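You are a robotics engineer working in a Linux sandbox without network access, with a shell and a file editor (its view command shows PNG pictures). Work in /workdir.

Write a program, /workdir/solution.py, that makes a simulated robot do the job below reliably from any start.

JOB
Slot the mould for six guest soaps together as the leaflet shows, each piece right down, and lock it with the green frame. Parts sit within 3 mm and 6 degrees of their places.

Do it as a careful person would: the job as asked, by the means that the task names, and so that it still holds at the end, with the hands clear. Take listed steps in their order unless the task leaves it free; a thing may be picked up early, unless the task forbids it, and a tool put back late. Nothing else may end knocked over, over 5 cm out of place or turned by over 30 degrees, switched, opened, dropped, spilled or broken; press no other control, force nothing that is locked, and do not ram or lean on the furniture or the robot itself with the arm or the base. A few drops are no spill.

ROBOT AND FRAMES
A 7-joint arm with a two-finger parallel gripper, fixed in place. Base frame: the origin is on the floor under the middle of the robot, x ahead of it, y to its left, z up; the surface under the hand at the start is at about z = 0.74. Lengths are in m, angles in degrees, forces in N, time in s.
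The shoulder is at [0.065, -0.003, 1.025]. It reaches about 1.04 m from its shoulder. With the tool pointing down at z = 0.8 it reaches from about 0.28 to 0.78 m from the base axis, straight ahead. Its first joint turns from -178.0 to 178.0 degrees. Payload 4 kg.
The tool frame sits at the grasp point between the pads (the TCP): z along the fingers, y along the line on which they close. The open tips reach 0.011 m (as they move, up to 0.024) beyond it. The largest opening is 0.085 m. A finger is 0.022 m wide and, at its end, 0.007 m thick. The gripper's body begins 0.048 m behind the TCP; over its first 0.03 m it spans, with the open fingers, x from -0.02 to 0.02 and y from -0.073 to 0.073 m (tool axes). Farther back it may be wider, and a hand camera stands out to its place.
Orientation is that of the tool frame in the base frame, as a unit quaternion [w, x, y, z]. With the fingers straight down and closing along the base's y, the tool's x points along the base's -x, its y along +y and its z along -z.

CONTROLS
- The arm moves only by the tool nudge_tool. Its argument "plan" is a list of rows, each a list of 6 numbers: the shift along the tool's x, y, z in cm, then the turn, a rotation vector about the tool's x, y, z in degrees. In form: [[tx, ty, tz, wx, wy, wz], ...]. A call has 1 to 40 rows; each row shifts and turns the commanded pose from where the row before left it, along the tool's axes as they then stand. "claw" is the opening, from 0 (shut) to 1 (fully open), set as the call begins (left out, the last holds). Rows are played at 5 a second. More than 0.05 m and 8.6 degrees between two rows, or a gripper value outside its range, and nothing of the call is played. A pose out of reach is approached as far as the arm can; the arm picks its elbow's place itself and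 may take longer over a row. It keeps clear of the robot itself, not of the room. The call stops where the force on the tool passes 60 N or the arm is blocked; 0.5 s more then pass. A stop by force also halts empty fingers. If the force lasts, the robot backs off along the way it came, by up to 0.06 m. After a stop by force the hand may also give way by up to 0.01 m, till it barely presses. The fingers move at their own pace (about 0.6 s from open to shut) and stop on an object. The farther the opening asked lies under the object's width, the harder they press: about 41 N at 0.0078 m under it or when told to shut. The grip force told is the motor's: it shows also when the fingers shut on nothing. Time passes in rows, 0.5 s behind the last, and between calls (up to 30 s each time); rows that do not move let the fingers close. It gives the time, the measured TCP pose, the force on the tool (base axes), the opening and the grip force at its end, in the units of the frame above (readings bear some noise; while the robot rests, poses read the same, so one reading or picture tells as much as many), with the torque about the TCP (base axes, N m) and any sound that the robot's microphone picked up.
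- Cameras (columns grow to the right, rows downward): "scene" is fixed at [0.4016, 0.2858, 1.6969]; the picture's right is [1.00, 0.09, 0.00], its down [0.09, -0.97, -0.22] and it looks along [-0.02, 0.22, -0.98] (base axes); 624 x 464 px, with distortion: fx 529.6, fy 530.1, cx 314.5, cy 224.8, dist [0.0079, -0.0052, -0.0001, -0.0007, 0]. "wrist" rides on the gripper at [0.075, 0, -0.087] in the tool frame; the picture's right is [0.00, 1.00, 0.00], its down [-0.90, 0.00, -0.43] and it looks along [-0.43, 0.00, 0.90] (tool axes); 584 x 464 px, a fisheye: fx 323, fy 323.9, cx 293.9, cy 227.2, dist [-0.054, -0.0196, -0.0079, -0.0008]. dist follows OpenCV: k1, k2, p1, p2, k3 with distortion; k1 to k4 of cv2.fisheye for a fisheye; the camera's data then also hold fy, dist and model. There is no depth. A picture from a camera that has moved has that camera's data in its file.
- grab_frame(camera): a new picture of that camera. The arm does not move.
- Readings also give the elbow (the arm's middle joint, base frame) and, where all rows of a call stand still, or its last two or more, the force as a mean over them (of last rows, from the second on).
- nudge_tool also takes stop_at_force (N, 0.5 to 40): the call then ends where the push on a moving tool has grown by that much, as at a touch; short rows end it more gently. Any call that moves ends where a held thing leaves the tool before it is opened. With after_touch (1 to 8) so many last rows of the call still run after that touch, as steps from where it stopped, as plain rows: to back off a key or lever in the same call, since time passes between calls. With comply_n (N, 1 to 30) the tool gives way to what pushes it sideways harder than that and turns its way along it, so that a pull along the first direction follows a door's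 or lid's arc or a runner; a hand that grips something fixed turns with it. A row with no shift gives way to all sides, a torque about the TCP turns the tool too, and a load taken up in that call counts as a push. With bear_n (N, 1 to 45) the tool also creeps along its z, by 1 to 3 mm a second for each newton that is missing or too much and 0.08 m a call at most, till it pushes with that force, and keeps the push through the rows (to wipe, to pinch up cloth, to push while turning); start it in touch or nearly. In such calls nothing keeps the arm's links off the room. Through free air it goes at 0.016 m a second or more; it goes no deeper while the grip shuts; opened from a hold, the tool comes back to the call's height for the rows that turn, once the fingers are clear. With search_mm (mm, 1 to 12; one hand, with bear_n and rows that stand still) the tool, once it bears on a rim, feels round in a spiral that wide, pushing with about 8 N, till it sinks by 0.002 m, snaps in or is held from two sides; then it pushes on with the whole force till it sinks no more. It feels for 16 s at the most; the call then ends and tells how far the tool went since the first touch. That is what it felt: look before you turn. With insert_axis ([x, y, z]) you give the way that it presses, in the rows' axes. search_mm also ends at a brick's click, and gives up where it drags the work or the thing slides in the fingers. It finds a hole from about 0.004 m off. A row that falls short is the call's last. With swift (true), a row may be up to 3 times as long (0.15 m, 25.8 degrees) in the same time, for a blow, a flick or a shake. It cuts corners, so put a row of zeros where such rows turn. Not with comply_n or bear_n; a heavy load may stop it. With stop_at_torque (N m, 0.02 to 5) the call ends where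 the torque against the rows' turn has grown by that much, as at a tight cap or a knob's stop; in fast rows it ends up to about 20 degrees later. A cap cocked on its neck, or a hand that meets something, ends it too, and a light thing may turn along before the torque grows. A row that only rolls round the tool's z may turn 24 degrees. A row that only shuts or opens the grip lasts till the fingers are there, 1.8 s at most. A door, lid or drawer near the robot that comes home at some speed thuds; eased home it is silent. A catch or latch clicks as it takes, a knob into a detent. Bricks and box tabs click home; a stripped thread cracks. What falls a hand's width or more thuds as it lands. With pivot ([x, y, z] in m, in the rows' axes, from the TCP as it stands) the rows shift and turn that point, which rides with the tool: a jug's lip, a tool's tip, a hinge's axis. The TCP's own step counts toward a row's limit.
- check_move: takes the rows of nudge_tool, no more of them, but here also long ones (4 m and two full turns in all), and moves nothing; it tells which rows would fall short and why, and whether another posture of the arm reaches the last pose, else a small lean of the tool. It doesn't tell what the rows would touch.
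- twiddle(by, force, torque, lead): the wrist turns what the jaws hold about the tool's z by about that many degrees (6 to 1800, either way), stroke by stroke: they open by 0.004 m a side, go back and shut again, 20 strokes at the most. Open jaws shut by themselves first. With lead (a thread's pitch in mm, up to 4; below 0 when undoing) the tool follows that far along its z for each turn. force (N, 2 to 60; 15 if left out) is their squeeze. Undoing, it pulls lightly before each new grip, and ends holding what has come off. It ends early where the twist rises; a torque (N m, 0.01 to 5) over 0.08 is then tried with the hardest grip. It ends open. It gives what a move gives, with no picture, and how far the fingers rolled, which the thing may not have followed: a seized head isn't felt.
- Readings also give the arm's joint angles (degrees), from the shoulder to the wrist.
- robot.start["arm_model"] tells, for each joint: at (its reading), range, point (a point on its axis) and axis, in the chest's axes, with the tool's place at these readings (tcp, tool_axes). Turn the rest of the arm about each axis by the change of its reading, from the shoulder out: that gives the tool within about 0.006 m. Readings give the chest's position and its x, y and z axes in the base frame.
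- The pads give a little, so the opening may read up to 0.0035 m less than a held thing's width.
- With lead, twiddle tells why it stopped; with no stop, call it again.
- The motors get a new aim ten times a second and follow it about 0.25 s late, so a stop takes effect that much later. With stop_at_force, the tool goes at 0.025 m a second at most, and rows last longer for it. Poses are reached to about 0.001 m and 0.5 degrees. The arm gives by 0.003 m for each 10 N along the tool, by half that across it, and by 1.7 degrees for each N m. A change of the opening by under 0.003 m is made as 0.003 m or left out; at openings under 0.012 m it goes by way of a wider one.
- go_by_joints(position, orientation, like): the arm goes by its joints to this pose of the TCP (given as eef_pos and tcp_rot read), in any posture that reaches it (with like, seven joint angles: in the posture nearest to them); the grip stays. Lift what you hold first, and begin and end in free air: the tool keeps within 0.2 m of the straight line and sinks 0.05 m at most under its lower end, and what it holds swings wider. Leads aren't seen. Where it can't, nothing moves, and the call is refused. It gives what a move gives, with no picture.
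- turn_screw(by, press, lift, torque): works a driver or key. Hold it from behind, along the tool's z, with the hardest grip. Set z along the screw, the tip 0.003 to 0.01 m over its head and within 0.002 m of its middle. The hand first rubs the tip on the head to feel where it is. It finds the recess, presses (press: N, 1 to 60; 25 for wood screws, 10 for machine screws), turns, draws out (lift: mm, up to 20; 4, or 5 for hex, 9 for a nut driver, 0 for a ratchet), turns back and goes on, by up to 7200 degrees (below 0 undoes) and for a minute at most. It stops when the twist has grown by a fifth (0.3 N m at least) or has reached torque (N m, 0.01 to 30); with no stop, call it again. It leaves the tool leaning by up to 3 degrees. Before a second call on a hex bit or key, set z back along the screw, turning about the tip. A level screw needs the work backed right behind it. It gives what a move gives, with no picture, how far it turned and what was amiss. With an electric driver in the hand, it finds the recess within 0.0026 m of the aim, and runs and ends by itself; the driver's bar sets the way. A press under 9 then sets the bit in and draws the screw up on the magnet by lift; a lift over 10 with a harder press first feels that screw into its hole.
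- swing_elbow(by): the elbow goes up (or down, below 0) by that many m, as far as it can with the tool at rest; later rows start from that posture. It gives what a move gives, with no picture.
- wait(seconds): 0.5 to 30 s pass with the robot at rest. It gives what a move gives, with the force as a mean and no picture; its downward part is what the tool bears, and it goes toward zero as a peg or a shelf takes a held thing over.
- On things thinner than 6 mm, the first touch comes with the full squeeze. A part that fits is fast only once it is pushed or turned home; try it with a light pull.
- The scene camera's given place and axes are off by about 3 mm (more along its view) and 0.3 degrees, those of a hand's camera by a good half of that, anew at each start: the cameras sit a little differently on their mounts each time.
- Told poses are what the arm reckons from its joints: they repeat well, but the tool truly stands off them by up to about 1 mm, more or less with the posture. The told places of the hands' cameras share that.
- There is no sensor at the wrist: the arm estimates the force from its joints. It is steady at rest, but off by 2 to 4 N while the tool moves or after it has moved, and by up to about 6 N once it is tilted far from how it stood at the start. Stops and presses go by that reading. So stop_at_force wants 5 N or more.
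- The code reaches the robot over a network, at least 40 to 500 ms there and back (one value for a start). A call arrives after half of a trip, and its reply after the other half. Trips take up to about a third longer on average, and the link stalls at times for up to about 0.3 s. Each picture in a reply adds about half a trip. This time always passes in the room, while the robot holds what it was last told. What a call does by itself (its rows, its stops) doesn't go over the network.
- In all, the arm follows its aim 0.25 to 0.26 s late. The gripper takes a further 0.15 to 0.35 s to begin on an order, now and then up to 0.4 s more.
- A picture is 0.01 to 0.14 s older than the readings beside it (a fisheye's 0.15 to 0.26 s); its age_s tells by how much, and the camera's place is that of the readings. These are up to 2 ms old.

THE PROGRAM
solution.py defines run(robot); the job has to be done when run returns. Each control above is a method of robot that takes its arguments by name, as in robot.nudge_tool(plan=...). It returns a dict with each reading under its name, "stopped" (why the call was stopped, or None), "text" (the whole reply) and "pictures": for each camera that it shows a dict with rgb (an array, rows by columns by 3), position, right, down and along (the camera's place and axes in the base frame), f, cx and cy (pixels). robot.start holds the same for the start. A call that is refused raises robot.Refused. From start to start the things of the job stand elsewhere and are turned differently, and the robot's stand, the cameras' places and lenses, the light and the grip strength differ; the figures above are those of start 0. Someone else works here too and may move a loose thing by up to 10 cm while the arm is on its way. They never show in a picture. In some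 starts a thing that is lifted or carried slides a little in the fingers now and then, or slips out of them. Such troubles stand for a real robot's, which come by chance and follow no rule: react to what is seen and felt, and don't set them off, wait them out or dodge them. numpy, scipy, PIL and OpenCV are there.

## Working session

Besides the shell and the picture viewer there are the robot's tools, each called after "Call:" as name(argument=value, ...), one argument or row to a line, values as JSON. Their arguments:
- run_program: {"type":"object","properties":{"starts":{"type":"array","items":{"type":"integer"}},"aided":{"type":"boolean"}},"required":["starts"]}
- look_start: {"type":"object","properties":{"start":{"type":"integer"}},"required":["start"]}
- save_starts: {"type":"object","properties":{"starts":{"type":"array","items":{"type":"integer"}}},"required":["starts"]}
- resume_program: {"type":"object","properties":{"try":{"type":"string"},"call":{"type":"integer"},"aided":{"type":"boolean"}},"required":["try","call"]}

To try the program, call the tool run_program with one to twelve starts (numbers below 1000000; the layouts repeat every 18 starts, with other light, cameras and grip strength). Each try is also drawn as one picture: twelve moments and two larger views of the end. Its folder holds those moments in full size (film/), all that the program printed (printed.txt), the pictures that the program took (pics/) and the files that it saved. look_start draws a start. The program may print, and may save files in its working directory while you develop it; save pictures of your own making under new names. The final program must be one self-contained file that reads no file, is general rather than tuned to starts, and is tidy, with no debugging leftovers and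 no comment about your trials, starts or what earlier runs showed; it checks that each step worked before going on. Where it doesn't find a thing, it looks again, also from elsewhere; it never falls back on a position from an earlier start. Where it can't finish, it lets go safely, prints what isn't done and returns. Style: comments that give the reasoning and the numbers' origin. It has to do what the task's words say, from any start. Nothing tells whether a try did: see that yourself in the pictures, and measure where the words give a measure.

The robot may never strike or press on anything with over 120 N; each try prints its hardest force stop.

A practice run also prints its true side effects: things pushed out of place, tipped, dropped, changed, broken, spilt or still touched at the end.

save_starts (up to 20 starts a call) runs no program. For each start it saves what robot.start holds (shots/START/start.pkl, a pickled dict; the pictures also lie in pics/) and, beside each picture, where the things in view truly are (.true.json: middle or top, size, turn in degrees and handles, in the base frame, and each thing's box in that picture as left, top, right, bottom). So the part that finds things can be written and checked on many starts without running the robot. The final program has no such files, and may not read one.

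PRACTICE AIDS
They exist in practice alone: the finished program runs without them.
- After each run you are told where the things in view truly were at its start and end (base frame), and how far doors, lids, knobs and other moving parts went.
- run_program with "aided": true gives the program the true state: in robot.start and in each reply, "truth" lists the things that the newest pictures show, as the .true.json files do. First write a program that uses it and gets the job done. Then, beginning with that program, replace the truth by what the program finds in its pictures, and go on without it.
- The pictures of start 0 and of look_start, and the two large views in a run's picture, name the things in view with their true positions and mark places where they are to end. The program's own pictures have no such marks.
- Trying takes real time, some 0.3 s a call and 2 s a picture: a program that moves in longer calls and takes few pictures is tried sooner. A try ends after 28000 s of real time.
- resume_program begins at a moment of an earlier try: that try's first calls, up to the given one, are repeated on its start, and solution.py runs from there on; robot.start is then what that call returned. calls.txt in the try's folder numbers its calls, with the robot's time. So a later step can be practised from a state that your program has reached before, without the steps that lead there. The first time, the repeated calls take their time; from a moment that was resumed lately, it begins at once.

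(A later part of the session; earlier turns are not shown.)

```bash
cd /workdir; cat dev/p1_model.py
```

```text
from collections import namedtuple
from functools import lru_cache
from itertools import chain, islice, product

import cv2
import numpy as np
from scipy.spatial import cKDTree
from scipy.spatial.transform import Rotation

MM = 0.001
DEG = np.pi / 180
TABLE_Z = 0.74


# ---------------------------------------------------------------- poses

def pose(x=0.0, y=0.0, z=0.0, yaw=0.0, pitch=0.0, roll=0.0):
    """A 4x4 pose from metres and degrees."""
    angles = np.array([yaw, pitch, roll]) * DEG
    (ca, cb, cc), (sa, sb, sc) = np.cos(angles), np.sin(angles)
    return np.array([[ca * cb, ca * sb * sc - sa * cc, ca * sb * cc + sa * sc, x],
                     [sa * cb, sa * sb * sc + ca * cc, sa * sb * cc - ca * sc, y],
                     [-sb, cb * sc, cb * cc, z],
                     [0, 0, 0, 1]])


def twist(v):
    """A 4x4 pose from a shift and a rotation vector."""
    T = np.eye(4)
    T[:3, :3] = Rotation.from_rotvec(v[3:]).as_matrix()
    T[:3, 3] = v[:3]
    return T


def gap(A, B):
    """Shift and rotation vector that lead from pose A to pose B, in A's axes."""
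    D = inv(A) @ B
    return np.r_[D[:3, 3], Rotation.from_matrix(D[:3, :3]).as_rotvec()]


def inv(T):
    return np.linalg.inv(T)


def apply(T, points):
    return points @ T[:3, :3].T + T[:3, 3]


def heading(T):
    return np.degrees(np.arctan2(T[1, 0], T[0, 0]))


def wrap(degrees):
    return (degrees + 180.0) % 360.0 - 180.0


def raised(T, dz):
    return pose(z=dz) @ T


def level(T, z):
    return pose(T[0, 3], T[1, 3], z, yaw=heading(T))


def angle(a, b):
    return np.degrees(np.arctan2(np.linalg.norm(np.cross(a, b)), np.dot(a, b)))


def spread(x, y, z, roll, pitch, yaw):
    """Standard deviations of a pose, given in mm and degrees."""
    return np.array([x * MM, y * MM, z * MM, roll * DEG, pitch * DEG, yaw * DEG])


# ---------------------------------------------------------------- the parts

def inside(points, boxes, margin=0.0):
    return ((points[:, None] > boxes[:, 0] - margin) & (points[:, None] < boxes[:, 1] + margin)).all(2).any(1)


def entry(eye, rays, boxes):
    """At what multiple of its length each ray from the eye enters a box; infinite if it misses them all."""
    rays = np.where(np.abs(rays) < 1e-9, 1e-9, rays)[:, None]
    a = (boxes[:, 0] + 0.02 * MM - eye) / rays
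    b = (boxes[:, 1] - 0.02 * MM - eye) / rays
    enter, leave = np.minimum(a, b).max(2), np.maximum(a, b).min(2)
    return np.where((enter < leave) & (leave > 0), enter, np.inf).min(1)


class Shape:
    """A union of boxes (x0, x1, y0, y1, z0, z1 in mm), with points strewn along its outer edges.

    The origin lies in the middle of the underside; x runs along the part, z points up.
    """

    def __init__(self, name, hue, boxes):
        self.name, self.hue = name, hue
        self.boxes = np.sort(np.reshape(boxes, (-1, 3, 2)), axis=2).transpose(0, 2, 1) * MM
        self.low, self.high = self.boxes[:, 0].min(0), self.boxes[:, 1].max(0)
        self.hull, self.middle = np.array([[self.low, self.high]]), (self.low + self.high) / 2
        self.corners = np.array([[[box[i, 0], box[j, 1], box[k, 2]] for i, j, k in np.ndindex(2, 2, 2)]
                                 for box in self.boxes])
        points, ways, outs = [], [], []
        for low, high in self.boxes:
            for along in range(3):
                b, c = np.eye(3)[(along + 1) % 3], np.eye(3)[(along + 2) % 3]
                length = high[along] - low[along]
                # Short edges get closer points: they alone fix a plate along its length.
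                count = int(np.clip(length / (1.0 * MM), 2, max(8, length / (3.0 * MM))))
                margin = min(1.0 * MM, 0.35 * length)
                steps = np.linspace(margin, length - margin, count)[:, None] * np.eye(3)[along]
                for corner in (0 * b, b, c, b + c):
                    line = low + corner * (high - low) + steps
                    # Round an outer edge, exactly one of the four quarters is solid.
                    solid = sum(inside(line + (i * b + j * c) * 0.05 * MM, self.boxes).astype(int)
                                for i in (1, -1) for j in (1, -1))
                    points.append(line[solid == 1])
                    ways += [np.eye(3)[along]] * len(points[-1])
                    outs += [2 * corner - b - c] * len(points[-1])
        self.points, self.ways, self.outs = np.vstack(points), np.array(ways), np.array(outs)

    def lowest(self, place):
        return apply(place, self.corners)[..., 2].min()

    def holds(self, points, margin=0.0):
        """Which points lie within the shape, or within margin of it."""
        found = inside(points, self.hull, margin)
        found[found] = inside(points[found], self.boxes, margin)
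        return found

    def hit(self, place, eye, rays):
        """At what multiple of its length each ray of the room meets the shape standing at this place."""
        eye, rays = apply(inv(place), eye), rays @ place[:3, :3]
        found = entry(eye, rays, self.hull)
        found[found < np.inf] = entry(eye, rays[found < np.inf], self.boxes)
        return found


def clash(a, place_a, b, place_b, margin):
    """Whether two shapes come within margin of each other: then an edge of one passes through the other."""
    between = inv(place_b) @ place_a
    corners = apply(between, a.corners)
    if not ((corners.max(1) > b.low - margin) & (corners.min(1) < b.high + margin)).all(1).any():
        return False
    return b.holds(apply(between, a.points), margin).any() or a.holds(apply(inv(between), b.points), margin).any()


def both(make):
    return make(1) + make(-1)


def rails(half_length, channels):
    return [(-half_length, half_length, y + s * half, y + s * (half + 5), 6, 18)
            for y, half in channels for s in (1, -1)]


# Hues are log(red / green) and log(blue / green), which shade and exposure hardly change.
BLUE, BROWN, TAN = (-0.20, 0.13), (0.37, -0.32), (0.26, -0.49)
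RED, WHITE, GREEN = (0.72, -0.27), (0.03, -0.07), (-0.46, -0.32)

BASE = Shape("base", BROWN, [(-109.8, 109.8, -67.8, 67.8, 0, 8), (-100.8, 100.8, -41.8, 41.8, 8, 16)]
             + both(lambda s: [(-109.8, 109.8, s * 51.1, s * 67.8, 8, 16),
                               (s * 100.8, s * 109.8, -51.1, 51.1, 8, 16)]))
SIDE = Shape("side", TAN, [(-99.8, 99.8, -3.85, 0.85, 0, 55), (-99.8, 99.8, -8.9, -3.85, 39, 45),
                      (-26.3, 26.3, 0.85, 3.85, 0, 55)]
             + both(lambda s: [(s * 31.7, s * 84.3, 0.85, 3.85, 0, 55),
                               (s * 93.7, s * 99.8, 0.85, 3.85, 0, 55)]))
END = Shape("end", RED, [(-44.7, 44.7, -3.8, 3.8, 0, 47)])
SHORT = Shape("short divider", WHITE, [(-44.7, 44.7, -1.95, 1.95, 0, 23)]
              + both(lambda s: [(s * 2.7, s * 44.7, -1.95, 1.95, 23, 47)]))
LONG = Shape("long divider", WHITE, [(-84.2, 84.2, -1.95, 1.95, 24.5, 47), (-26.2, 26.2, -1.95, 1.95, 0, 24.5)]
             + both(lambda s: [(s * 31.7, s * 84.2, -1.95, 1.95, 0, 24.5)]))
FRAME = Shape("frame", GREEN, both(lambda s: [(-110.7, 110.7, s * 51.5, s * 60.8, 0, 12),
                                       (s * 101.1, s * 110.7, -51.5, 51.5, 0, 12),
                                       (s * 101.1, s * 110.7, -16, 16, 12, 34)]))
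LONG_RACK = Shape("rack of the long parts", TAN, [(-80, 80, -60, 60, 0, 6)]
                  + rails(80, [(-44, 5), (0, 5), (44, 3)]))
SHORT_RACK = Shape("rack of the short parts", TAN, [(-105, 105, -36, 36, 0, 6)]
                   + rails(105, [(-23, 5), (23, 3)]))


def claw(opening):
    return float(np.clip(opening / 0.085, 0, 1))


def finger_reach(opening):
    """How far the tips stand beyond the TCP: 24 mm shut, 11 mm open, on the links' arc."""
    return 0.024 - 0.013 * claw(opening) ** 2


@lru_cache(maxsize=None)
def gripper(opening):
    """The hand at an opening in whole mm, in the tool frame: body, wrist, camera, and the fingers, whose
    links stand farther out step by step, as the hand camera shows them."""
    y, tip = opening / 2, finger_reach(opening * MM) / MM
    knuckle = 58 + 0.36 * y
    steps = [(11, y + 7, 0), (14, y + 17, 20), (20, y + 29, 44), (14, (y + 29 + knuckle) / 2, 60), (20, knuckle, 74)]
    return Shape("hand", None, [(-20, 20, -45, 45, -65, -48), (-45, 45, -47, 47, -300, -65), (45, 100, -25, 25, -120, -70)]
                 + both(lambda s: [(-x, x, s * y, s * out, -85, tip - back) for x, out, back in steps]))


@lru_cache(maxsize=None)
def blinkers(opening):
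    """Generous boxes round what the hand hides from its camera, at an opening in whole mm."""
    y, tip = opening / 2, finger_reach(opening * MM) / MM + 1.5
    return Shape("hand", None, [(-22, 22, -45, 45, -140, -56), (-38, 38, -45, 45, -140, -67)] + both(lambda s: [
        (-13, 13, s * (y + 0.5), s * (y + 16), tip - 40, tip),
        (-20, 20, s * (y + 3), s * (y + 19), -90, tip - 48),
        (-20, 20, s * (y + 6), s * 75, -90, tip - 53)]))


class Body:
    """A thing with a pose, relative to its parent: another body, HAND, or None for the room."""

    def __init__(self, shape, local, parent=None):
        self.shape, self.local, self.parent = shape, local, parent

    def world(self, tool=None):
        if self.parent is None:
            return self.local
        if self.parent is HAND:
            return tool @ self.local
        return self.parent.world(tool) @ self.local

    def chain(self):
        return [self] + (self.parent.chain() if isinstance(self.parent, Body) else [])

    def held(self):
        return self.chain()[-1].parent is HAND


HAND = "hand"
```

```bash
cd /workdir; cat dev/p3_arm.py
```

```text
# ---------------------------------------------------------------- moving

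FLIP = pose(roll=180)          # a tool that points down, in the axes of an upright thing
TRAVEL_Z = TABLE_Z + 0.145     # the mould's 63 mm, the 55 mm of a held side, and the 25 mm that it may slide
SWING_Z = TABLE_Z + 0.26       # a move by the joints may sink by 5 cm, and it swings a long piece wide
STILL = [0.0] * 6


class Dropped(Exception):
    """The held piece has left the fingers."""


class Arm:
    """Absolute tool poses on top of nudge_tool, whose rows add up from the last commanded pose."""

    def __init__(self, robot):
        self.robot = robot
        self.reading, self.seen = robot.start, None
        self.aim = self.tool
        self.holding = False
        self.errors = []
        self.camera_at(robot.start["pictures"]["wrist"])
        model = robot.start["arm_model"]
        points = np.array(model["point"])
        self.shoulder = np.array(robot.start["chest position"]) + [points[0, 0], points[0, 1], points[1, 2]]
        self.upper, self.fore = np.linalg.norm(points[[3, 5]] - points[[1, 3]], axis=1)
        self.hand_length = np.linalg.norm(np.array(model["tcp"]) - points[5])

    @property
    def tool(self):
        """The tool's pose; a hand picture tells its turn ten times finer than the readings do."""
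        if self.seen is not None:
            return self.seen
        w, x, y, z = self.reading["tcp_rot"]
        T = pose(*self.reading["eef_pos"])
        T[:3, :3] = Rotation.from_quat([x, y, z, w]).as_matrix()
        return T

    @property
    def opening(self):
        return self.reading["width"]

    @property
    def upthrust(self):
        return self.reading["wrist_force"][2]

    def check_hold(self):
        # The thinnest piece keeps the fingers about 3 mm apart.
        if self.holding and (self.opening < 1.2 * MM or "left the tool" in (self.reading["stopped"] or "")):
            raise Dropped

    def camera_at(self, picture):
        """The hand camera's pose in the frame of the tool's readings.

        Its told pose is off from those by a shift and a turn that stay the same in the room, a millimetre
        and a tenth of a degree or so. The mean over all pictures takes the readings' rounding out of them.
        """
        told, due = camera_pose(picture), self.tool @ CAMERA
        self.errors.append(np.r_[(due - told)[:3, 3], Rotation.from_matrix((due @ inv(told))[:3, :3]).as_rotvec()])
        error = twist(np.mean(self.errors, axis=0))
        told[:3, :3] = error[:3, :3] @ told[:3, :3]
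        return pose(*error[:3, 3]) @ told

    def look(self, camera="wrist"):
        # A picture is up to 0.26 s old and the arm creeps on for a moment, so let it come to rest first.
        self.reading, self.seen = self.robot.wait(seconds=0.5), None
        self.check_hold()
        reply = self.robot.grab_frame(camera=camera)
        picture = reply["pictures"][camera]
        view = View(picture, self.camera_at(picture) if camera == "wrist" else camera_pose(picture), self.opening)
        if view.on_hand and np.abs(mmdeg(gap(self.tool, view.tool))[:3]).max() > 0.5: say("   TOOLDIFF", mmdeg(gap(self.tool, view.tool)))  #DBG
        view.truth = reply.get("truth")  #DBG
        self.seen = view.tool
        return view

    # ------------------------------------------------------------ reach

    def wrist(self, T):
        return apply(T, np.array([0, 0, -self.hand_length])) - self.shoulder

    def spare(self, T):
        """How much longer the arm is than this pose needs."""
        return self.upper + self.fore - np.linalg.norm(self.wrist(T))

    def swivel(self, T):
        """The last joint's angle at a pose that points down, with the elbow straight up; it ends at 175."""
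        x, y, _ = self.wrist(T)
        return wrap(heading(T) - np.arctan2(y, x) / DEG)

    def joints(self, T, like=None):
        """The joint angles at any pose, with the elbow straight up. Of the wrist's two postures, that with
        the forearm rolled less is taken, or that which the arm has at the pose like."""
        x, y, z = wrist = self.wrist(T)
        upper, fore, bearing = self.upper, self.fore, np.arctan2(y, x) / DEG
        elbow = np.arccos(np.clip((wrist @ wrist - upper ** 2 - fore ** 2) / (2 * upper * fore), -1, 1))
        lift = np.arctan2(np.hypot(x, y), z) - np.arctan2(fore * np.sin(elbow), upper + fore * np.cos(elbow))
        forearm = pose(yaw=bearing, pitch=(lift + elbow) / DEG)
        roll, bend, spin = Rotation.from_matrix((inv(forearm) @ T)[:3, :3]).as_euler("ZYZ", degrees=True)
        if abs(roll) > 90 if like is None else self.joints(like)[5] < 0:
            roll, bend, spin = wrap(roll + 180), -bend, spin + 180
        return [float(a) for a in (bearing, lift / DEG, 0, elbow / DEG, -roll, bend, wrap(180 - spin))]

    def within_reach(self, T):
        """The pose, drawn in towards the shoulder as far as it must be to leave the elbow a little bent."""
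        wrist = self.wrist(T)
        most = np.sqrt(max((self.upper + self.fore - 0.008) ** 2 - wrist[2] ** 2, 0.01))
        return pose(*(wrist[:2] * min(0, most / np.hypot(*wrist[:2]) - 1))) @ T

    def aloft(self, T):
        return self.within_reach(raised(T, max(0, SWING_Z - T[2, 3])))

    def manages(self, T):
        """Whether the arm can come down to a pose from aloft with some degrees left in every joint,
        and without the wrist coming straight, where it would spin round."""
        if self.spare(T) < 0.01:
            return False
        low, high = self.joints(T), self.joints(self.aloft(T), like=T)
        return (np.abs(np.subtract(low, high)).max() < 60
                and all(j[3] < 138 and 12 < abs(j[5]) < 114 and abs(j[6]) < 166 for j in (low, high)))

    # ------------------------------------------------------------ moves

    def play(self, rows, **options):
        """Play rows; tells whether they ran to their end."""
        for first in range(0, len(rows), 40):
            plan = rows[first:first + 40]
            self.reading, self.seen = self.robot.nudge_tool(plan=plan, **options), None
            if self.reading.get("sound") or "heard" in self.reading["text"]: say("   SOUND", self.reading.get("sound"), [l for l in self.reading["text"].split("\n") if "heard" in l or "sound" in l])  #DBG
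            path = [self.aim]
            for row in plan:
                start, way = path[-1], np.r_[np.divide(row[:3], 100), np.multiply(row[3:], DEG)]
                path += [start @ twist(way * share) for share in (0.25, 0.5, 0.75, 1)]
            self.aim = path[-1]
            done = not self.reading["stopped"] and "out of reach" not in self.reading["text"]
            if not done:
                say("   stopped:", (self.reading["stopped"] or "")[:70], self.reading["wrist_force"], [l for l in self.reading["text"].split("\n") if "reach" in l], self.reading["joint angles"])  #DBG
                # After a touch the commanded pose stays on the rows' line, as far along as the tool got.
                misses = [np.linalg.norm(gap(T, self.tool) * [1, 1, 1, 0.1, 0.1, 0.1]) for T in path]
                self.aim = path[np.argmin(misses)] if min(misses) < 3 * MM else self.tool
            self.check_hold()
            if not done:
                return False
        return True

    def move(self, *poses, step=0.04, turn=7.0, **options):
        """Go through these poses in straight lines, by at most step and turn a row."""
        rows, here = [], self.aim
        for goal in poses:
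            start, way = here, gap(here, goal)
            count = int(max(1, np.ceil(np.linalg.norm(way[:3]) / step),
                            np.ceil(np.linalg.norm(way[3:]) / DEG / turn)))
            for k in range(1, count + 1):
                there = start @ twist(way * k / count)
                row = gap(here, there)
                rows.append([float(v) for v in np.r_[row[:3] * 100, row[3:] / DEG]])
                here = there
        return self.play(rows + [STILL], **options)

    def grip(self, opening):
        self.holding = False
        self.play([STILL], claw=claw(opening))

    def trim(self):
        """In free air, learn from where the tool landed.

        The arm lands in steps of about a millimetre, so only half of a small miss is taken for real.
        """
        miss = gap(self.aim, self.tool)
        small = np.linalg.norm(miss[:3]) < 1.3 * MM and np.linalg.norm(miss[3:]) < 0.7 * DEG
        self.aim = self.aim @ twist(miss * (0.5 if small else 1))

    def swing(self, goal, like=None):
        """Go by the joints to a pose in free air; tells whether the arm got there with its elbow up."""
        try:
            self.reading, self.seen = self.robot.go_by_joints(
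                position=goal[:3, 3].tolist(), like=self.joints(goal, like),
                orientation=np.roll(Rotation.from_matrix(goal[:3, :3]).as_quat(), 1).tolist()), None
        except self.robot.Refused:
            say("   swing refused", np.array(self.joints(goal, like)))  #DBG
            return False
        self.aim = self.tool
        say("   swung", np.array(self.joints(goal, like)).round(), self.reading["joint angles"], self.reading["clock"], self.reading["stopped"])  #DBG
        self.check_hold()
        angles = self.reading["joint angles"]
        return np.linalg.norm(gap(goal, self.tool)[:3]) < 0.01 and abs(angles[2]) < 30

    def straighten(self):
        """Bring the arm into its plain posture, in which every joint has room on both sides."""
        x, y, _ = self.wrist(self.tool)
        return any(self.swing(pose(*self.shoulder[:2], TABLE_Z + 0.33, yaw=np.arctan2(y, x) / DEG + aside)
                              @ pose(x=radius, yaw=90) @ FLIP)
                   for aside, radius in ((0, 0.45), (0, 0.38), (20, 0.45), (-20, 0.45), (0, 0.52)))

    def reach_round(self, goal, **options):
        """Up, round by the joints, and down. Straight lines between poses that lean far would wind the wrist up."""
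        self.move(self.aloft(self.aim), **options)
        over = self.aloft(goal)
        if not (self.swing(over, goal) or self.straighten() and self.swing(over, goal)):
            return False
        done = self.move(goal, step=0.02)
        self.trim()
        return done

    def travel(self, goal, pivot=np.eye(4), **options):
        """Up, across and down to a pose, turning the way round that keeps the last joint off its end.

        The pivot, a pose in the tool frame, goes across in a straight line.
        """
        if angle(self.aim[:3, 2], [0, 0, -1]) > 28 and self.reach_round(self.within_reach(goal), **options):
            return True
        here = self.aim
        height = max(TRAVEL_Z, here[2, 3], goal[2, 3])
        first, last = raised(here, height - here[2, 3]) @ pivot, raised(goal, height - goal[2, 3]) @ pivot
        swivel, joint = self.swivel(here), self.reading["joint angles"][6]
        if abs(swivel - joint) > 180:
            swivel += 360 * np.sign(joint - swivel)
        orbit = wrap(heading(goal) - self.swivel(goal) - heading(here) + self.swivel(here))
        turn = self.swivel(goal) - swivel + orbit
        lean = Rotation.from_matrix((inv(pose(yaw=turn) @ here) @ goal)[:3, :3]).as_rotvec()
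        count = int(max(1, np.ceil(np.linalg.norm(last[:3, 3] - first[:3, 3]) / 0.03), np.ceil(abs(turn) / 6.5)))
        poses = []
        for share in np.linspace(0, 1, count + 1):
            T = pose(yaw=turn * share) @ here @ twist(np.r_[0, 0, 0, lean * share]) @ pivot
            T[:3, 3] = first[:3, 3] + share * (last[:3, 3] - first[:3, 3])
            poses.append(self.within_reach(T @ inv(pivot)))
        done = self.move(*poses, self.within_reach(goal), step=0.04, turn=8.0, **options)
        self.trim()
        return done
```

```bash
cd /workdir; cat dev/p4_place.py
```

```text
# ---------------------------------------------------------------- the work place

# The leaflet's steps 2 to 6, with the seats in the base's axes.
STEPS = [(SIDE, [pose(yaw=a) @ pose(0, -0.0464, 0.008) for a in (0, 180)]),
         (END, [pose(x, 0, 0.016, yaw=90) for x in (0.089, -0.089)]),
         (SHORT, [pose(x, 0, 0.016, yaw=90) for x in (0.029, -0.029)]),
         (LONG, [pose(z=0.016)]),
         (FRAME, [pose(z=0.053)])]
ORDER = [shape for shape, _ in STEPS]

ON_TABLE = spread(5, 5, 0.4, 0.1, 0.1, 3)
IN_RACK = spread(3, 3, 0.5, 0.5, 0.1, 1)
IN_MOULD = spread(0.3, 0.5, 0.15, 0.7, 0.1, 0.4)
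PLAY = spread(1.2, 1.5, 0, 0, 0, 1.5)
SLACK = spread(0.15, 0.15, 0.15, 0.02, 0.02, 0.02)     # between the told places of two hand pictures
GAP = 1.5 * MM        # between the hand and other things: the errors of arm and camera together
TIPPED = pose(z=0.0005, roll=7)       # a side pushed past its balance rests so on its groove's outer rim


class Unfinished(Exception):
    """The job cannot go on."""


def within(A, B, limits):
    return (np.abs(gap(A, B)) < limits).all()


class Workplace:
    """Where everything is, and the looking that keeps this true.

    A piece is in stock (at its home: a rack, or the table for the frame), held, seated, missing (not
    seen since it fell or was moved) or a stray (seen, but lying anyhow).
    """

    def __init__(self, robot):
        self.arm, self.scene = Arm(robot), Scene()
        self.rng = np.random.default_rng(0)
        origin = pose(z=TABLE_Z)
        self.base, self.frame = Body(BASE, origin), Body(FRAME, origin)
        long_rack, short_rack = self.racks = [Body(LONG_RACK, origin), Body(SHORT_RACK, origin)]
        self.pieces = [Body(shape, pose(0, y, 0.006), long_rack)
                       for shape, y in ((SIDE, 0), (SIDE, -0.044), (LONG, 0.044))]
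        self.pieces += [Body(shape, pose(x, y, 0.006), short_rack)
                        for shape, y in ((END, -0.023), (SHORT, 0.023)) for x in (0.061, -0.061)]
        self.pieces.append(self.frame)
        self.scene.bodies = [self.base] + self.racks + self.pieces
        self.homes, self.seats, self.missing, self.strays = {}, {}, [], []

    def family(self, body):
        return [b for b in self.scene.bodies if body in b.chain()]

    def others(self, body):
        return [b for b in self.scene.bodies if body not in b.chain()]

    def clear(self, shape, place, others, margin=GAP):
        return not any(clash(shape, place, other.shape, other.world(), margin) for other in others)

    def sides(self):
        return [piece for piece in self.seats if piece.shape is SIDE]

    def free_seats(self, shape):
        """The empty seats for a kind of piece, each way round that it fits: a side's grooves face inwards."""
        taken = [seat[:3, 3] for piece, seat in self.seats.items() if piece.shape is shape]
        return [[seat @ pose(yaw=turn) for turn in ((0,) if shape is SIDE else (0, 180))]
                for seat in STEPS[ORDER.index(shape)][1] if all(np.linalg.norm(seat[:3, 3] - t) > 0.01 for t in taken)]

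    def tipped(self, piece):
        """Whether this is a side whose top is farther out than its groove's play explains."""
        top = apply(inv(self.seats[piece]) @ piece.local, piece.shape.high * [0, 0, 1])
        return piece.shape is SIDE and top[1] < -4 * MM

    def sits(self, piece, seat):
        """Whether a piece is right down in a seat: within the job's 3 mm, less what a picture may err by."""
        off = inv(self.base.local @ seat) @ piece.world()
        rise = (apply(off, piece.shape.points) - piece.shape.points)[:, 2].max()
        return rise < 2.3 * MM and within(np.eye(4), off, spread(3, 3, 3, 10, 3, 3))

    def beliefs(self, body):
        """How far a thing on the table, and each piece seated in it, may stand from where it was last seen."""
        free = {body: (ON_TABLE, level(body.local, TABLE_Z))}
        for piece, seat in self.seats.items():
            if piece.parent is body:
                expected = seat @ twist(np.clip(gap(seat, piece.local), -PLAY, PLAY))
                free[piece] = (IN_MOULD, expected @ TIPPED if self.tipped(piece) else expected)
        return free

    def follow_side(self, view, side):
        """A side that no longer matches the picture has probably been tipped, or has fallen back."""
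        share, before = self.scene.match(view, [side]), side.local
        if share < 0.6:
            side.local = self.seats[side] @ pose(roll=3.5)
            self.scene.search(view, side, spread(1.2, 0.8, 0, 5, 0, 0))
            self.scene.fit([view], {side: IN_MOULD}, radii=(2.5, 1.5))
            if self.scene.match(view, [side]) < max(share + 0.2, 0.6):
                side.local = before
            else:  #DBG
                say("   side refit %.2f" % share, mmdeg(gap(before, side.local)))  #DBG

    def settle(self, view, body, reach=6, turn=2.5, least=0.5):
        """Fit a thing that lies within reach (mm) and turn of its last place; tells whether it is there."""
        before = {b: b.local for b in self.family(body)}
        self.scene.search(view, body, spread(reach, reach, 0, 0, 0, turn))
        self.scene.fit([view], {body: self.beliefs(body)[body]}, radii=(4, 3))
        for side in self.sides() if body is self.base else ():
            self.follow_side(view, side)
        self.scene.fit([view], self.beliefs(body), radii=(2.5, 2, 1.5, 1.5))
        # A rack's own edges are faint, so it is judged by what stands in it.
        share = self.scene.match(view, [b for b in before if b not in self.racks])
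        say("   settle", body.shape.name, "match %.2f" % share, "moved", mmdeg(gap(before[body], body.local)))  #DBG
        snap(self, view, "settle")  #DBG
        # The base may be in its place although pieces have been knocked out of it.
        there = share >= least or body is self.base and self.scene.match(view, [body]) >= 0.6
        if not there:
            for b, local in before.items():
                b.local = local
        return there

    def overhead(self, T, height=0.16, turn=0):
        """A tool pose from which the hand camera looks down on this place, from its far side."""
        x, y = T[:2, 3] - self.arm.shoulder[:2]
        return self.arm.within_reach(pose(*T[:2, 3], TABLE_Z + height, yaw=np.arctan2(y, x) / DEG + turn) @ FLIP)

    def look_round(self, T, height=0.16):
        """Pictures of a place from three sides."""
        views = []
        for turn in (-90, 0, 90):
            self.arm.travel(self.overhead(T, height, turn))
            views.append(self.arm.look())
        return views

    def survey(self):
        """Pictures of the whole work place: from where the arm is, then with the arm out to either side."""
        fixed = self.arm.look("scene")
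        yield fixed
        eye, along = fixed.told[:3, 3], fixed.told[:3, 2]
        x, y, _ = eye + along * (TABLE_Z - eye[2]) / along[2] - self.arm.shoulder
        for aside in (-30, 30, 0):
            self.arm.travel(pose(*self.arm.shoulder[:2], TABLE_Z + 0.28, yaw=np.arctan2(y, x) / DEG + aside)
                            @ pose(x=0.45, pitch=-25) @ FLIP)
            yield from (self.arm.look("scene"), self.arm.look())

    def in_range(self, point):
        return 0.25 < np.linalg.norm(point[:2] - self.arm.shoulder[:2]) < 0.85

    def find(self, body):
        """Find a thing anywhere on the table by its colours, and make sure of it by its edges from close by."""
        for view in self.survey():
            for score, place in self.scene.sweep(view, body):
                say("   sweep", body.shape.name, "%.2f" % score, place[:2, 3], "%.0f" % heading(place))  #DBG
                if score > 0.2 and self.in_range(place[:3, 3]):
                    body.local = place
                    self.arm.travel(self.overhead(place))
                    if self.settle(self.arm.look(), body, reach=14, turn=5):
                        self.homes[body] = body.local
                        return
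        raise Unfinished(f"the {body.shape.name} was not found")

    def calibrate(self):
        """Fit the hand camera's seat: only with the right one does the base stay put as the hand turns."""
        for _ in range(3):
            self.scene.mount = np.zeros(6)
            self.find(self.base)
            views = self.look_round(self.base.local, 0.14)
            if self.settle(views[1], self.base):
                self.scene.fit(views, self.beliefs(self.base), radii=(7, 5, 4, 3, 2, 1.5, 1.5),
                               mount=spread(2, 2, 2, 0.2, 0.2, 0.2), slack=SLACK)
                say("mount", mmdeg(self.scene.mount), [round(self.scene.match(v, [self.base]), 2) for v in views])  #DBG
                if min(self.scene.match(view, [self.base]) for view in views) > 0.6:
                    return
        raise Unfinished("the hand camera's pictures of the base do not agree")

    def take_stock(self, rack):
        """Find a rack, then each piece in it by itself, and which way round it stands."""
        self.find(rack)
        view = self.arm.look()
        for piece in self.family(rack)[1:]:
            place, tries = piece.world(), []
            piece.parent = None
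            for turn in (0, 180) if piece.shape is SIDE else (0,):
                piece.local = place @ pose(yaw=turn)
                self.scene.search(view, piece, spread(6, 2, 0, 0, 0, 0.7))
                self.scene.fit([view], {piece: IN_RACK})
                tries.append((self.scene.match(view, [piece]), piece.local))
            share, piece.local = max(tries, key=lambda t: t[0])
            self.homes[piece] = level(piece.local, place[2, 3]) if share > 0.5 else place
            say("   stock", piece.shape.name, [round(t[0], 2) for t in tries], mmdeg(gap(place, piece.local)), vs_truth(self, piece, view))  #DBG
        snap(self, view, "stock")  #DBG

    def audit(self, views, fresh=None):
        """Check the mould in these pictures; a piece that is not right down in its seat counts as missing."""
        if not self.settle(views[1], self.base, least=0.4):
            self.find(self.base)
            views = self.look_round(self.base.local)
        free = self.beliefs(self.base)
        if fresh is not None:
            free[fresh] = (spread(2, 2, 3, 2, 2, 1), self.seats[fresh])
        self.scene.fit(views, free, radii=(6, 4, 3, 2, 1.5, 1.5), slack=SLACK)
        if fresh is not None: say("CHECK", fresh.shape.name, mmdeg(gap(self.seats[fresh], fresh.local)), vs_truth(self, fresh, views[1]))  #DBG
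        say("AUDIT", np.array([max(self.scene.match(v, [p]) for v in views) for p in self.seats]), "lean", np.array([mmdeg(gap(self.seats[p], p.local))[3] for p in self.sides()]))  #DBG
        for v in views: snap(self, v, "check")  #DBG
        for piece in [p for p, seat in self.seats.items()
                      if not self.sits(p, seat) or max(self.scene.match(view, [p]) for view in views) < 0.4]:
            self.lose(piece)

    # ------------------------------------------------------------ pieces that have gone astray

    def lose(self, piece):
        """Strike a piece from the scene; the search for it begins at its last place."""
        say("LOSE", piece.shape.name)  #DBG
        piece.local, piece.parent = piece.world(self.arm.tool), None
        self.scene.bodies.remove(piece)
        self.seats.pop(piece, None)
        self.strays = [p for p in self.strays if p is not piece]
        self.missing.append(piece)

    def make_out(self, piece, guesses, views):
        """Fit a piece's edges from these poses, each turned over in all ways; tells whether it is there."""
        shape, tries = piece.shape, []
        middle = pose(z=shape.boxes[:, 1, 2].min() / 2 if shape is FRAME else shape.middle[2])
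        self.scene.bodies.append(piece)
        for guess, yaw, roll in product(guesses, (0, 180), (0, 180)):
            piece.local = guess @ middle @ pose(yaw=yaw, roll=roll) @ inv(middle)
            self.scene.fit(views, {piece: spread(6, 6, 6, 6, 6, 6)}, radii=(8, 6, 4, 3, 2, 1.5, 1.5))
            shares = [self.scene.match(view, [piece], (0, 1) if shape is FRAME else (0, 2)) for view in views]
            # One picture may be blocked. A piece that looks the same either way up is taken as upright.
            tries.append((np.average(np.sort(shares), weights=(0.3, 1, 1)) + 0.03 * piece.local[2, 2], piece.local))
        share, piece.local = max(tries, key=lambda t: t[0])
        say("   make out", shape.name, np.array([t[0] for t in tries]), describe(piece), vs_truth(self, piece, views[1]))  #DBG
        for v in views: snap(self, v, "stray")  #DBG
        if share < 0.55:
            self.scene.bodies.remove(piece)
        return share >= 0.55

    def locate(self, piece):
        """Look for a missing piece at its last place, then at the patches of its colour near and far."""
        shape, last, searched = piece.shape, piece.local, []
        near = [apply(last, shape.middle)]
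        far = (patch for view in self.survey() if view.on_hand
               for patch in Traces(self.scene, view, shape.hue).patches(shape))
        leads = (lead for lead in chain(near, far)
                 if self.in_range(lead) and all(np.linalg.norm((lead - s)[:2]) > 0.04 for s in searched))
        for lead in islice(leads, 10):
            searched.append(lead)
            views = self.look_round(pose(*lead), 0.17)
            if len(searched) == 1 and self.make_out(piece, [last], views):
                return
            traces = [Traces(self.scene, view, shape.hue) for view in views]
            patches = traces[1].patches(shape)
            say("   patches", lead[:2], np.array(patches)[:, :2].round(3).tolist() if patches else None)  #DBG
            near += patches
            for patch in [p for p in patches if np.linalg.norm((p - lead)[:2]) < 0.1][:3]:
                if self.make_out(piece, [hunt(traces, shape, patch, self.rng) for _ in range(2)], views):
                    return
        raise Unfinished(f"a {shape.name} has gone astray and was not found")

    def recover(self, piece):
        """Find a missing piece, and tell whether it is seated, in stock, or a stray."""
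        self.locate(piece)
        self.missing.remove(piece)
        seat = next((s for s in chain(*self.free_seats(piece.shape)) if self.sits(piece, s)), None)
        if piece is self.frame and within(level(piece.local, TABLE_Z), piece.local, spread(1, 1, 2, 2, 2, 1)):
            self.homes[piece] = piece.local
        elif seat is not None:
            self.seats[piece] = seat
            piece.local, piece.parent = inv(self.base.local) @ piece.local, self.base
        elif not any(within(self.homes[piece] @ pose(yaw=turn), piece.local, spread(20, 3, 2.5, 12, 2, 3))
                     for turn in (0, 180)):
            self.strays.append(piece)
            # The fit may have sunk it a little into what it lies on, which would leave no room for the tips.
            lifts = [raised(piece.local, lift * MM) for lift in np.arange(0, 3, 0.25)]
            lifts = [place for place in lifts if piece.shape.lowest(place) > TABLE_Z] or lifts[-1:]
            piece.local = next((place for place in lifts if self.clear(piece.shape, place, self.others(piece), -0.4 * MM)),
                               lifts[0])
        say("RECOVERED", piece.shape.name, "seated" if piece in self.seats else "stray" if piece in self.strays else "stock")  #DBG
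```

```bash
cd /workdir; cat dev/p5_plan.py
```

```text
# ---------------------------------------------------------------- planning

OPEN = 0.026          # leaves 6 mm round the thickest grip and still fits into a cell of the mould
SPARE = 0.014         # of the arm's length is kept in hand, so that the elbow never locks straight


class Fit:
    """How a kind of piece is held and how it enters the mould; lengths are given in mm.

    grips: places for the TCP; thickness: what the pads close on; half: how far its ends are from its
    middle; rims: heights over its seat at which it can be caught; lead: how far it is shifted lengthwise
    to bring one end clear; guide and marks: the parts that receive it, and where; lean: the hand's best
    lean; release: the height at which it is let go; leeway: how exactly it sits between the pads.
    """

    def __init__(self, grips, thickness, half, rims, lead, guide=None, marks=(), lean=0, release=-1.5,
                 leeway=spread(0.25, 0.7, 1.2, 0.05, 0.3, 0.3)):
        self.grips, self.guide, self.lean, self.leeway = grips, guide, lean, leeway
        self.thickness, self.half, self.lead, self.release = np.multiply([thickness, half, lead, release], MM)
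        self.rims, self.marks = np.multiply(rims, MM), np.multiply(marks, MM)


GROOVES = [(44.7, 0, 47), (-44.7, 0, 47)]
FITS = {
    # The pads span the side's ledge.
    SIDE: Fit([pose(0, -0.0025, 0.053)], 12.8, 99.8, [8], 1.5),
    # These two slide the last bit by themselves, since pressing them askew would lever the light sides out.
    END: Fit([pose(z=0.045)], 7.6, 44.7, [47], 0.45, SIDE, GROOVES, release=2.5),
    SHORT: Fit([pose(z=0.045)], 3.9, 44.7, [47], 0.45, SIDE, GROOVES, release=2.5),
    # With the hand leaning, its camera sees past the long divider to the slots under it.
    LONG: Fit([pose(z=0.045)], 3.9, 84.2, [47, 23], 1.2, SHORT, [(29, 0, 35), (-29, 0, 35)], lean=15),
    # Held by a tab, so high that the inner finger stays above the mould's end. It fits round the mould,
    # so it is shifted the other way.
    FRAME: Fit([pose(s * 0.1059, 0, 0.037, yaw=90) for s in (1, -1)], 9.6, 101.1, [10], -1.2, SIDE,
               [(x, y, 10) for x in (100, -100) for y in (50, -50)], leeway=spread(1.5, 0.7, 2, 2, 2, 0.7)),
}


def holds(shape, most=15):
    """Tool poses on an upright piece, with their lean: leaning about the closing line lends the arm reach."""
    return [(grip @ pose(yaw=turn, pitch=lean) @ FLIP, lean) for grip in FITS[shape].grips
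            for turn in (0, 180) for lean in sorted(range(-most, most + 1, 5), key=abs)]


# A way to take a stray. Its tool poses, in the piece's axes: where the open fingers go, where they shut,
# and where they are once the pads have squared the piece up.
Grasp = namedtuple("Grasp", "cost entry shut squared opening width")


def stations(half):
    """Places along an edge of this half length at which the 22 mm wide pads lie on it whole."""
    count = int((half - 0.009) / 0.014)
    return np.arange(-count, count + 1) * 0.014


@lru_cache(maxsize=None)
def face_grasps(shape, edge=0, leans=(0, 20, -20, 40, -40, 55, -55)):
    """Grasps on a plate's faces, over its top edge (0), an end (90, -90) or its bottom edge (180).

    The hand is too bulky to come in level at a plate that lies flat. So it may come in askew, with one
    finger 3 mm under the edge, and scoop the edge up before it shuts.
    """
    half, reach = (shape.high[0], shape.middle[2])[::-1 if edge % 180 else 1]
    width, rim = FITS[shape].thickness, pose(z=shape.middle[2], pitch=edge) @ pose(z=reach)
    styles = [(0, OPEN, 0), (0, width + 0.008, 2)] + [(skew, 0.03, abs(skew) / 10) for skew in (15, -15, 30, -30)]
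    grasps = []
    for along, lean, turn in product(stations(half), leans, (0, 180)):
        line, tool = rim @ pose(x=along, pitch=lean), pose(yaw=turn) @ FLIP
        for (skew, opening, cost), depth in product(styles, (0.024, 0.016, 0.013)):
            back = finger_reach(opening) - depth
            squared = entry = line @ pose(0, shape.middle[1], back) @ tool
            if skew:
                aside = np.sign(skew) * (shape.high[1] + 0.003 - opening / 2)
                entry = line @ pose(roll=skew) @ pose(0, aside, back) @ tool
            grasps.append(Grasp(cost + abs(along) * 100 + abs(lean) / 10 + (0.024 - depth) * 500,
                                entry, pose(y=-0.5 * MM * skew) @ entry, squared, opening, width))
    return grasps


@lru_cache(maxsize=None)
def edge_grasps(shape, leans=(0,), overs=(0, -1), rooms=(14, 7)):
    """Grasps across a plate's edges, with the tips so many mm past its far face and so much room between."""
    half, face, width = shape.high
    grasps = []
    for along, side, turn, lean, over, room in product(stations(half), (0, 180), (0, 180), leans, overs, rooms):
        hold = (pose(along, 0, width / 2, yaw=side, roll=-90) @ pose(pitch=lean)
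                @ pose(z=finger_reach(width) - face - over * MM, yaw=turn) @ FLIP)
        grasps.append(Grasp(abs(along) * 100 + abs(lean) / 10 - over - room / 5, hold, hold, hold, width + room * MM, width))
    return grasps


def frame_grasps():
    """Grasps on the frame's tabs, and for where it hangs askew over the mould, on its long bars."""
    width = FITS[FRAME].thickness
    grasps = [Grasp(abs(lean) / 5 + 500 * back, *[hold @ pose(z=-back)] * 3, OPEN, width)
              for hold, lean in holds(FRAME, most=35) for back in (0, 0.006, 0.011)]
    for along, side, skew, turn in product((0, 0.05, -0.05), (1, -1), (0, 20, -20), (0, 180)):
        line, tool = pose(along, side * 0.0562, 0.006), pose(z=0.021, yaw=turn) @ FLIP
        grasps.append(Grasp(10 + abs(along) * 50 + abs(skew) / 10, *[line @ pose(roll=skew) @ tool] * 2, line @ tool, OPEN, width))
    return grasps


def lying(shape, up):
    """A plate with its middle over the origin and its y axis up (1) or down (-1).
    A side that lies on its ledge, 39 mm from its bottom edge, slants."""
    slant = np.arctan2(shape.low[1] + shape.high[1], 0.039) / DEG * (up > 0)
    T = pose(pitch=slant) @ pose(yaw=90, roll=90 * up) @ pose(z=-shape.middle[2])
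    return raised(T, -shape.lowest(T))


def laid(shape, grasp):
    """The stances in which a plate in this grasp comes nearest to lying flat, with the hand 40 degrees up."""
    stances = []
    for T in lying(shape, 1), lying(shape, -1):
        x, y, z = (T @ grasp.squared)[:3, 2]
        if z < 0.2:
            bearing = pose(yaw=np.arctan2(y, x) / DEG)
            T = bearing @ pose(pitch=max(0, 40 + np.arcsin(z) / DEG)) @ inv(bearing) @ T
            stances.append(raised(T, -min(shape.lowest(T), gripper(round(grasp.width / MM)).lowest(T @ grasp.squared))))
    return stances


class Planner(Workplace):
    """Choices of grips and places, by reach and by room for the hand."""

    def strain(self, T):
        """0 for a tool pose that is easily reached; grows by 1 for each mm or degree too far."""
        return max(0, SPARE - self.arm.spare(T)) / MM + max(0, abs(self.arm.swivel(T)) - 150)

    def easily_reached(self, spot):
        return np.linalg.norm(spot - self.arm.shoulder[:2]) > 0.3 and self.arm.spare(pose(*spot, TRAVEL_Z) @ FLIP) > SPARE

    def seat_strain(self, shape, place, hold):
        return self.strain(raised(place @ hold, FITS[shape].rims[0] + 0.015))

    def plan(self, shape):
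        """The piece of a kind, the hold on it and the seat that strain the arm least and turn the hand least."""
        options = []
        stock = [piece for piece in self.pieces if piece.shape is shape and piece not in self.seats]
        for piece, (hold, lean), seat in product(stock, holds(shape), chain(*self.free_seats(shape))):
            start, end = raised(piece.world() @ hold, 0.04), self.base.local @ seat
            swivel = self.arm.swivel(start)
            cost = (5 * (self.strain(start) + self.seat_strain(shape, end, hold)) + abs(lean - FITS[shape].lean)
                    + 0.01 * (abs(swivel - self.arm.swivel(end @ hold)) + abs(swivel)))
            options.append((cost, piece, hold, seat))
        say("==", shape.name, "cost %.1f" % min(o[0] for o in options), "clock", self.arm.reading["clock"])  #DBG
        return min(options, key=lambda o: o[0])[1:]

    def easiest_hold(self, piece):
        def cost(hold, lean):
            above = raised(piece.world() @ hold, 0.04)
            return 5 * self.strain(above) + abs(lean) + 0.01 * abs(self.arm.swivel(above))
        return min(holds(piece.shape), key=lambda h: cost(*h))[0]

    def out_of_reach(self, place):
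        """The worst strain that the empty seats would ask for with the base at this place."""
        return max([0] + [min(self.seat_strain(shape, place @ ways[0], hold) for hold, _ in holds(shape, most=10))
                          for shape in ORDER for ways in self.free_seats(shape)])

    def room(self, shape, place, others):
        """The least gap in plan between a shape at this place and other things."""
        points, gaps = apply(place, shape.points[::4]), [np.inf]
        for other in others:
            there = apply(inv(other.world()), points)
            gaps.append(np.maximum(other.shape.low - there, there - other.shape.high)[:, :2].max(1).min())
        return min(gaps)

    def nearer_way(self):
        """The base's places half way along and at the end of the shortest free shift into reach."""
        x, y = self.arm.shoulder[:2] - self.base.local[:2, 3]
        fixed = [b for b in self.others(self.base) if b is not self.frame]
        for length, aside in product(np.arange(0.005, 0.2, 0.005), (0, 12, -12, 25, -25, 40, -40, 55, -55)):
            shift = pose(yaw=np.arctan2(y, x) / DEG + aside)[:3, 0] * length
            way = [pose(*shift * share) @ self.base.local for share in (0.5, 1)]
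            if min(self.room(BASE, place, fixed) for place in way) > 4 * MM and self.out_of_reach(way[1]) == 0:
                return way
        raise Unfinished("the mould is out of reach and hemmed in")

    # ------------------------------------------------------------ ways back for a stray

    def hand_fits(self, T, opening, others, backs=(0,)):
        """Whether the hand is clear of the table and of other things; the tips alone may touch."""
        hand = gripper(round(opening / MM))
        return (hand.lowest(T @ pose(z=-GAP)) > TABLE_Z + GAP - 0.3 * MM
                and all(self.clear(hand, T @ pose(z=-GAP - back), others) for back in backs))

    def workable(self, piece, place, grasps):
        """Those of the grasps with which the piece can be taken at this place."""
        others = self.others(piece)
        everything = others + [Body(piece.shape, place)]
        for grasp in grasps:
            entry = place @ grasp.entry
            # Within 25 degrees of level, the wrist and its cables would come too near the table.
            if (entry[2, 2] < -0.42 and self.hand_fits(entry, grasp.opening, []) and self.arm.manages(entry)
                    and self.hand_fits(entry, grasp.opening, everything, (0, 0.012, 0.03))
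                    and self.hand_fits(place @ grasp.shut, grasp.width, others)):
                yield grasp

    def rests(self, piece, place):
        """Whether a plate would lie here undisturbed, its middle at least 5 mm within what bears it."""
        shape, others = piece.shape, self.others(piece)
        points = apply(place, shape.points)
        feet = points[points[:, 2] < points[:, 2].min() + 0.3 * MM] - [0, 0, MM]
        feet = feet[np.any([other.shape.holds(apply(inv(other.world()), feet)) for other in others], axis=0)]
        return (len(feet) > 2
                and cv2.pointPolygonTest(cv2.convexHull(np.float32(feet[:, :2] / MM)), place[:2, :3] @ shape.middle / MM
                                         + place[:2, 3] / MM, True) > 5
                and self.clear(shape, raised(place, 2 * GAP), others))

    def shelves(self, piece):
        """Places, drawn at random, at which a plate lies on a rack's rails or on the pieces in it, and
        stands out so far that it can be taken by its faces; the best first."""
        shape, found = piece.shape, []
        flat = lying(shape, np.sign(piece.local[2, 1]))
        grasps = sorted(face_grasps(shape, leans=(0,)), key=lambda g: g.cost)
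        for rack in [self.racks[n % 2] for n in range(6000)]:
            x, y, _ = self.rng.uniform(rack.shape.low, rack.shape.high)
            place = rack.local @ pose(x, y, self.rng.choice([0.018, 0.053]), yaw=self.rng.uniform(0, 360)) @ flat
            if self.rests(piece, place):
                # It may come to lie some 2 mm off in any direction.
                left, right = (place @ pose(x=off, z=-2 * MM) for off in (-2 * MM, 2 * MM))
                grasp = next(self.workable(piece, right, self.workable(piece, left, grasps)), None)
                if grasp is not None:
                    found.append((grasp.cost + 80 * place[2, 3], place))
            if len(found) == 12:
                break
        say("   shelves", np.sort([f[0] - 80 * TABLE_Z for f in found]))  #DBG
        return [place for _, place in sorted(found, key=lambda f: f[0])]

    def clearances(self):
        """A grid on the table, and for each node how many mm it is from any unknown thing."""
        grid = plan_grid(self.base.local[:2, 3])
        # Only the fixed camera looks down steeply enough not to see under the rims of things.
        views = [view for view in self.survey() if not view.on_hand]
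        bare = np.max([self.scene.chart(view, grid, BLUE, TABLE_Z) for view in views], axis=0) > 0.5
        eye = views[0].told[:3, 3]
        rays = np.c_[grid.reshape(-1, 2), np.full(bare.size, TABLE_Z)] - eye
        known = np.any([body.shape.hit(body.world(), eye, rays) < 1 for body in self.scene.bodies], axis=0)
        bare = cv2.medianBlur(bare | cv2.dilate(np.uint8(known).reshape(bare.shape), np.ones((7, 7))), 3)
        # The table's edge needs no berth: a strip of 21 mm beyond it counts as bare.
        outline = max(cv2.findContours(bare, cv2.RETR_EXTERNAL, cv2.CHAIN_APPROX_SIMPLE)[0], key=cv2.contourArea)
        beyond = cv2.dilate(1 - cv2.fillConvexPoly(0 * bare, cv2.convexHull(outline), 1), np.ones((3, 3)))
        bare |= beyond & (cv2.distanceTransform(beyond, cv2.DIST_L2, 5) * CELL < 0.024)
        return grid, np.uint8(np.minimum(cv2.distanceTransform(bare, cv2.DIST_L2, 5) * CELL / MM, 99))

    def bare_places(self, piece, stances, table, avoid=()):
        """Places on the bare table for a piece in one of these stances: roomy ones near its home first."""
        shape, home, grid, clearances, options = piece.shape, self.homes[piece], table[0], table[1].copy(), []
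        # A plate needs room for the fingers at its edges.
        berth = 0.01 if shape is FRAME else 0.025
        for other in self.others(piece) + list(avoid):
            corners = apply(other.world(), np.array(list(product(*zip(other.shape.low - berth, other.shape.high + berth)))))
            cv2.fillConvexPoly(clearances, cv2.convexHull(np.int32(np.rint((corners[:, :2] - grid[0, 0]) / CELL))), 0)
        for stance, turn in product(stances, range(-180, 180, 10)):
            turned = pose(z=TABLE_Z, yaw=heading(home) + turn) @ stance
            room = cv2.erode(clearances, np.uint8(stencil([apply(turned, shape.points)[:, :2]], 0)))[::2, ::2]
            # The fixed camera errs by about 5 mm; from 18 mm on, more room is no better.
            spots, lack = grid[::2, ::2][room > 5], 18 - np.minimum(room[room > 5], 18)
            costs = np.linalg.norm(spots - home[:2, 3], axis=1) + abs(turn) * 0.5 * MM + lack * 0.05
            options += zip(costs, spots, [turned] * len(spots))
        return (pose(*spot) @ turned for _, spot, turned in sorted(options, key=lambda o: o[0]) if self.easily_reached(spot))

    def routes(self, piece, avoid):
        """Lots of grasps on a stray, each with the places to which they should take it, the best first.

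        Taken over its top edge, a plate can be stood in its rack. One that lies flat is first taken by its
        edges and laid on a shelf. One that can be taken in neither way is first laid flat on the table.
        """
        def some(grasps):
            # A little chance in the order keeps a grasp that has failed from being tried for ever.
            grasps = sorted(grasps, key=lambda g: g.cost + self.rng.uniform(0, 1))
            grasps = list(islice(self.workable(piece, piece.local, grasps), 20))
            say("   grasps", np.array([g.cost for g in grasps]))  #DBG
            return grasps

        shape = piece.shape
        if shape is FRAME:
            if grasps := some(frame_grasps()):
                yield grasps, self.bare_places(piece, [np.eye(4)], self.clearances(), avoid)
            return
        yield some(face_grasps(shape)), [self.homes[piece] @ pose(yaw=turn) for turn in (0, 180)]
        if grasps := some(edge_grasps(shape)):
            yield grasps, self.shelves(piece)
        if grasps := some(chain(edge_grasps(shape, (0, 20, -20, 40, -40), (5, 0, -4)),
                                *(face_grasps(shape, edge) for edge in (0, 90, -90, 180)))):
            table = self.clearances()
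            for grasp in grasps[:5]:
                yield [grasp], self.bare_places(piece, laid(shape, grasp), table)

    def way_back(self, piece, avoid):
        """A grasp on a stray, and a place for it that brings it nearer to being in stock."""
        others = self.others(piece)
        for grasps, places in self.routes(piece, avoid):
            for place in islice(places, 100):
                for grasp in grasps:
                    tool = place @ grasp.squared
                    if self.arm.manages(tool) and self.hand_fits(tool, grasp.opening, others, (0, 0.02)):
                        return grasp, place
        return None, None

    def way_out(self, piece):
        """For a plate that is hemmed in: where the shut tips can press on its upper face, and the shortest
        free slide to a place on the table at which there is room for the fingers at its edges."""
        shape, place, others = piece.shape, piece.local, self.others(piece)
        if shape is FRAME or abs(place[2, 1]) < 0.55:
            return None, None
        up, (grid, clearances) = np.sign(place[2, 1]), self.clearances()
        flat = pose(*apply(place, shape.middle)[:2], TABLE_Z, yaw=heading(place) - 90) @ lying(shape, up)
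        presses = []
        for lean, along, turn in product((0, 20, -20), sorted(stations(shape.high[0] / 2), key=abs), (90, -90, 0, 180)):
            T = pose(*apply(place, [along, up * shape.high[1], shape.middle[2]]), heading(place) + turn, lean) @ FLIP
            # On a slope, the shut tips (22 by 14 mm) touch with a corner.
            T = raised(T, np.abs(place[:3, 1] @ T[:3, :2] / place[2, 1]) @ [0.011, 0.007]) @ pose(z=-finger_reach(0))
            if self.arm.manages(T) and self.hand_fits(T, 0, others, (0, 0.02)):
                presses.append(T)
        # For each bearing, the presses that have had room so far.
        ways = {heading(place) + bearing: presses for bearing in range(0, 360, 10)}
        for length, bearing in product(np.arange(0.01, 0.2, 0.01), ways):
            shift = pose(*pose(yaw=bearing)[:2, 0] * length)
            column, row = np.clip((apply(shift @ place, shape.points)[:, :2] - grid[0, 0]) / CELL, 0, len(grid) - 1).T
            # It may brush along what it touches.
            free = (ways[bearing] and clearances[row.astype(int), column.astype(int)].min() > 0
                    and self.clear(shape, raised(shift @ place, MM), others, -MM))
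            ways[bearing] = [T for T in ways[bearing] if free and self.hand_fits(shift @ T, 0, others)]
            if (ways[bearing] and self.clear(shape, shift @ flat, others, -MM)
                    and any(self.workable(piece, shift @ flat, edge_grasps(shape, (0, 20, -20), (0, -4), (16,))))):
                return ways[bearing][0], shift
        return None, None
```

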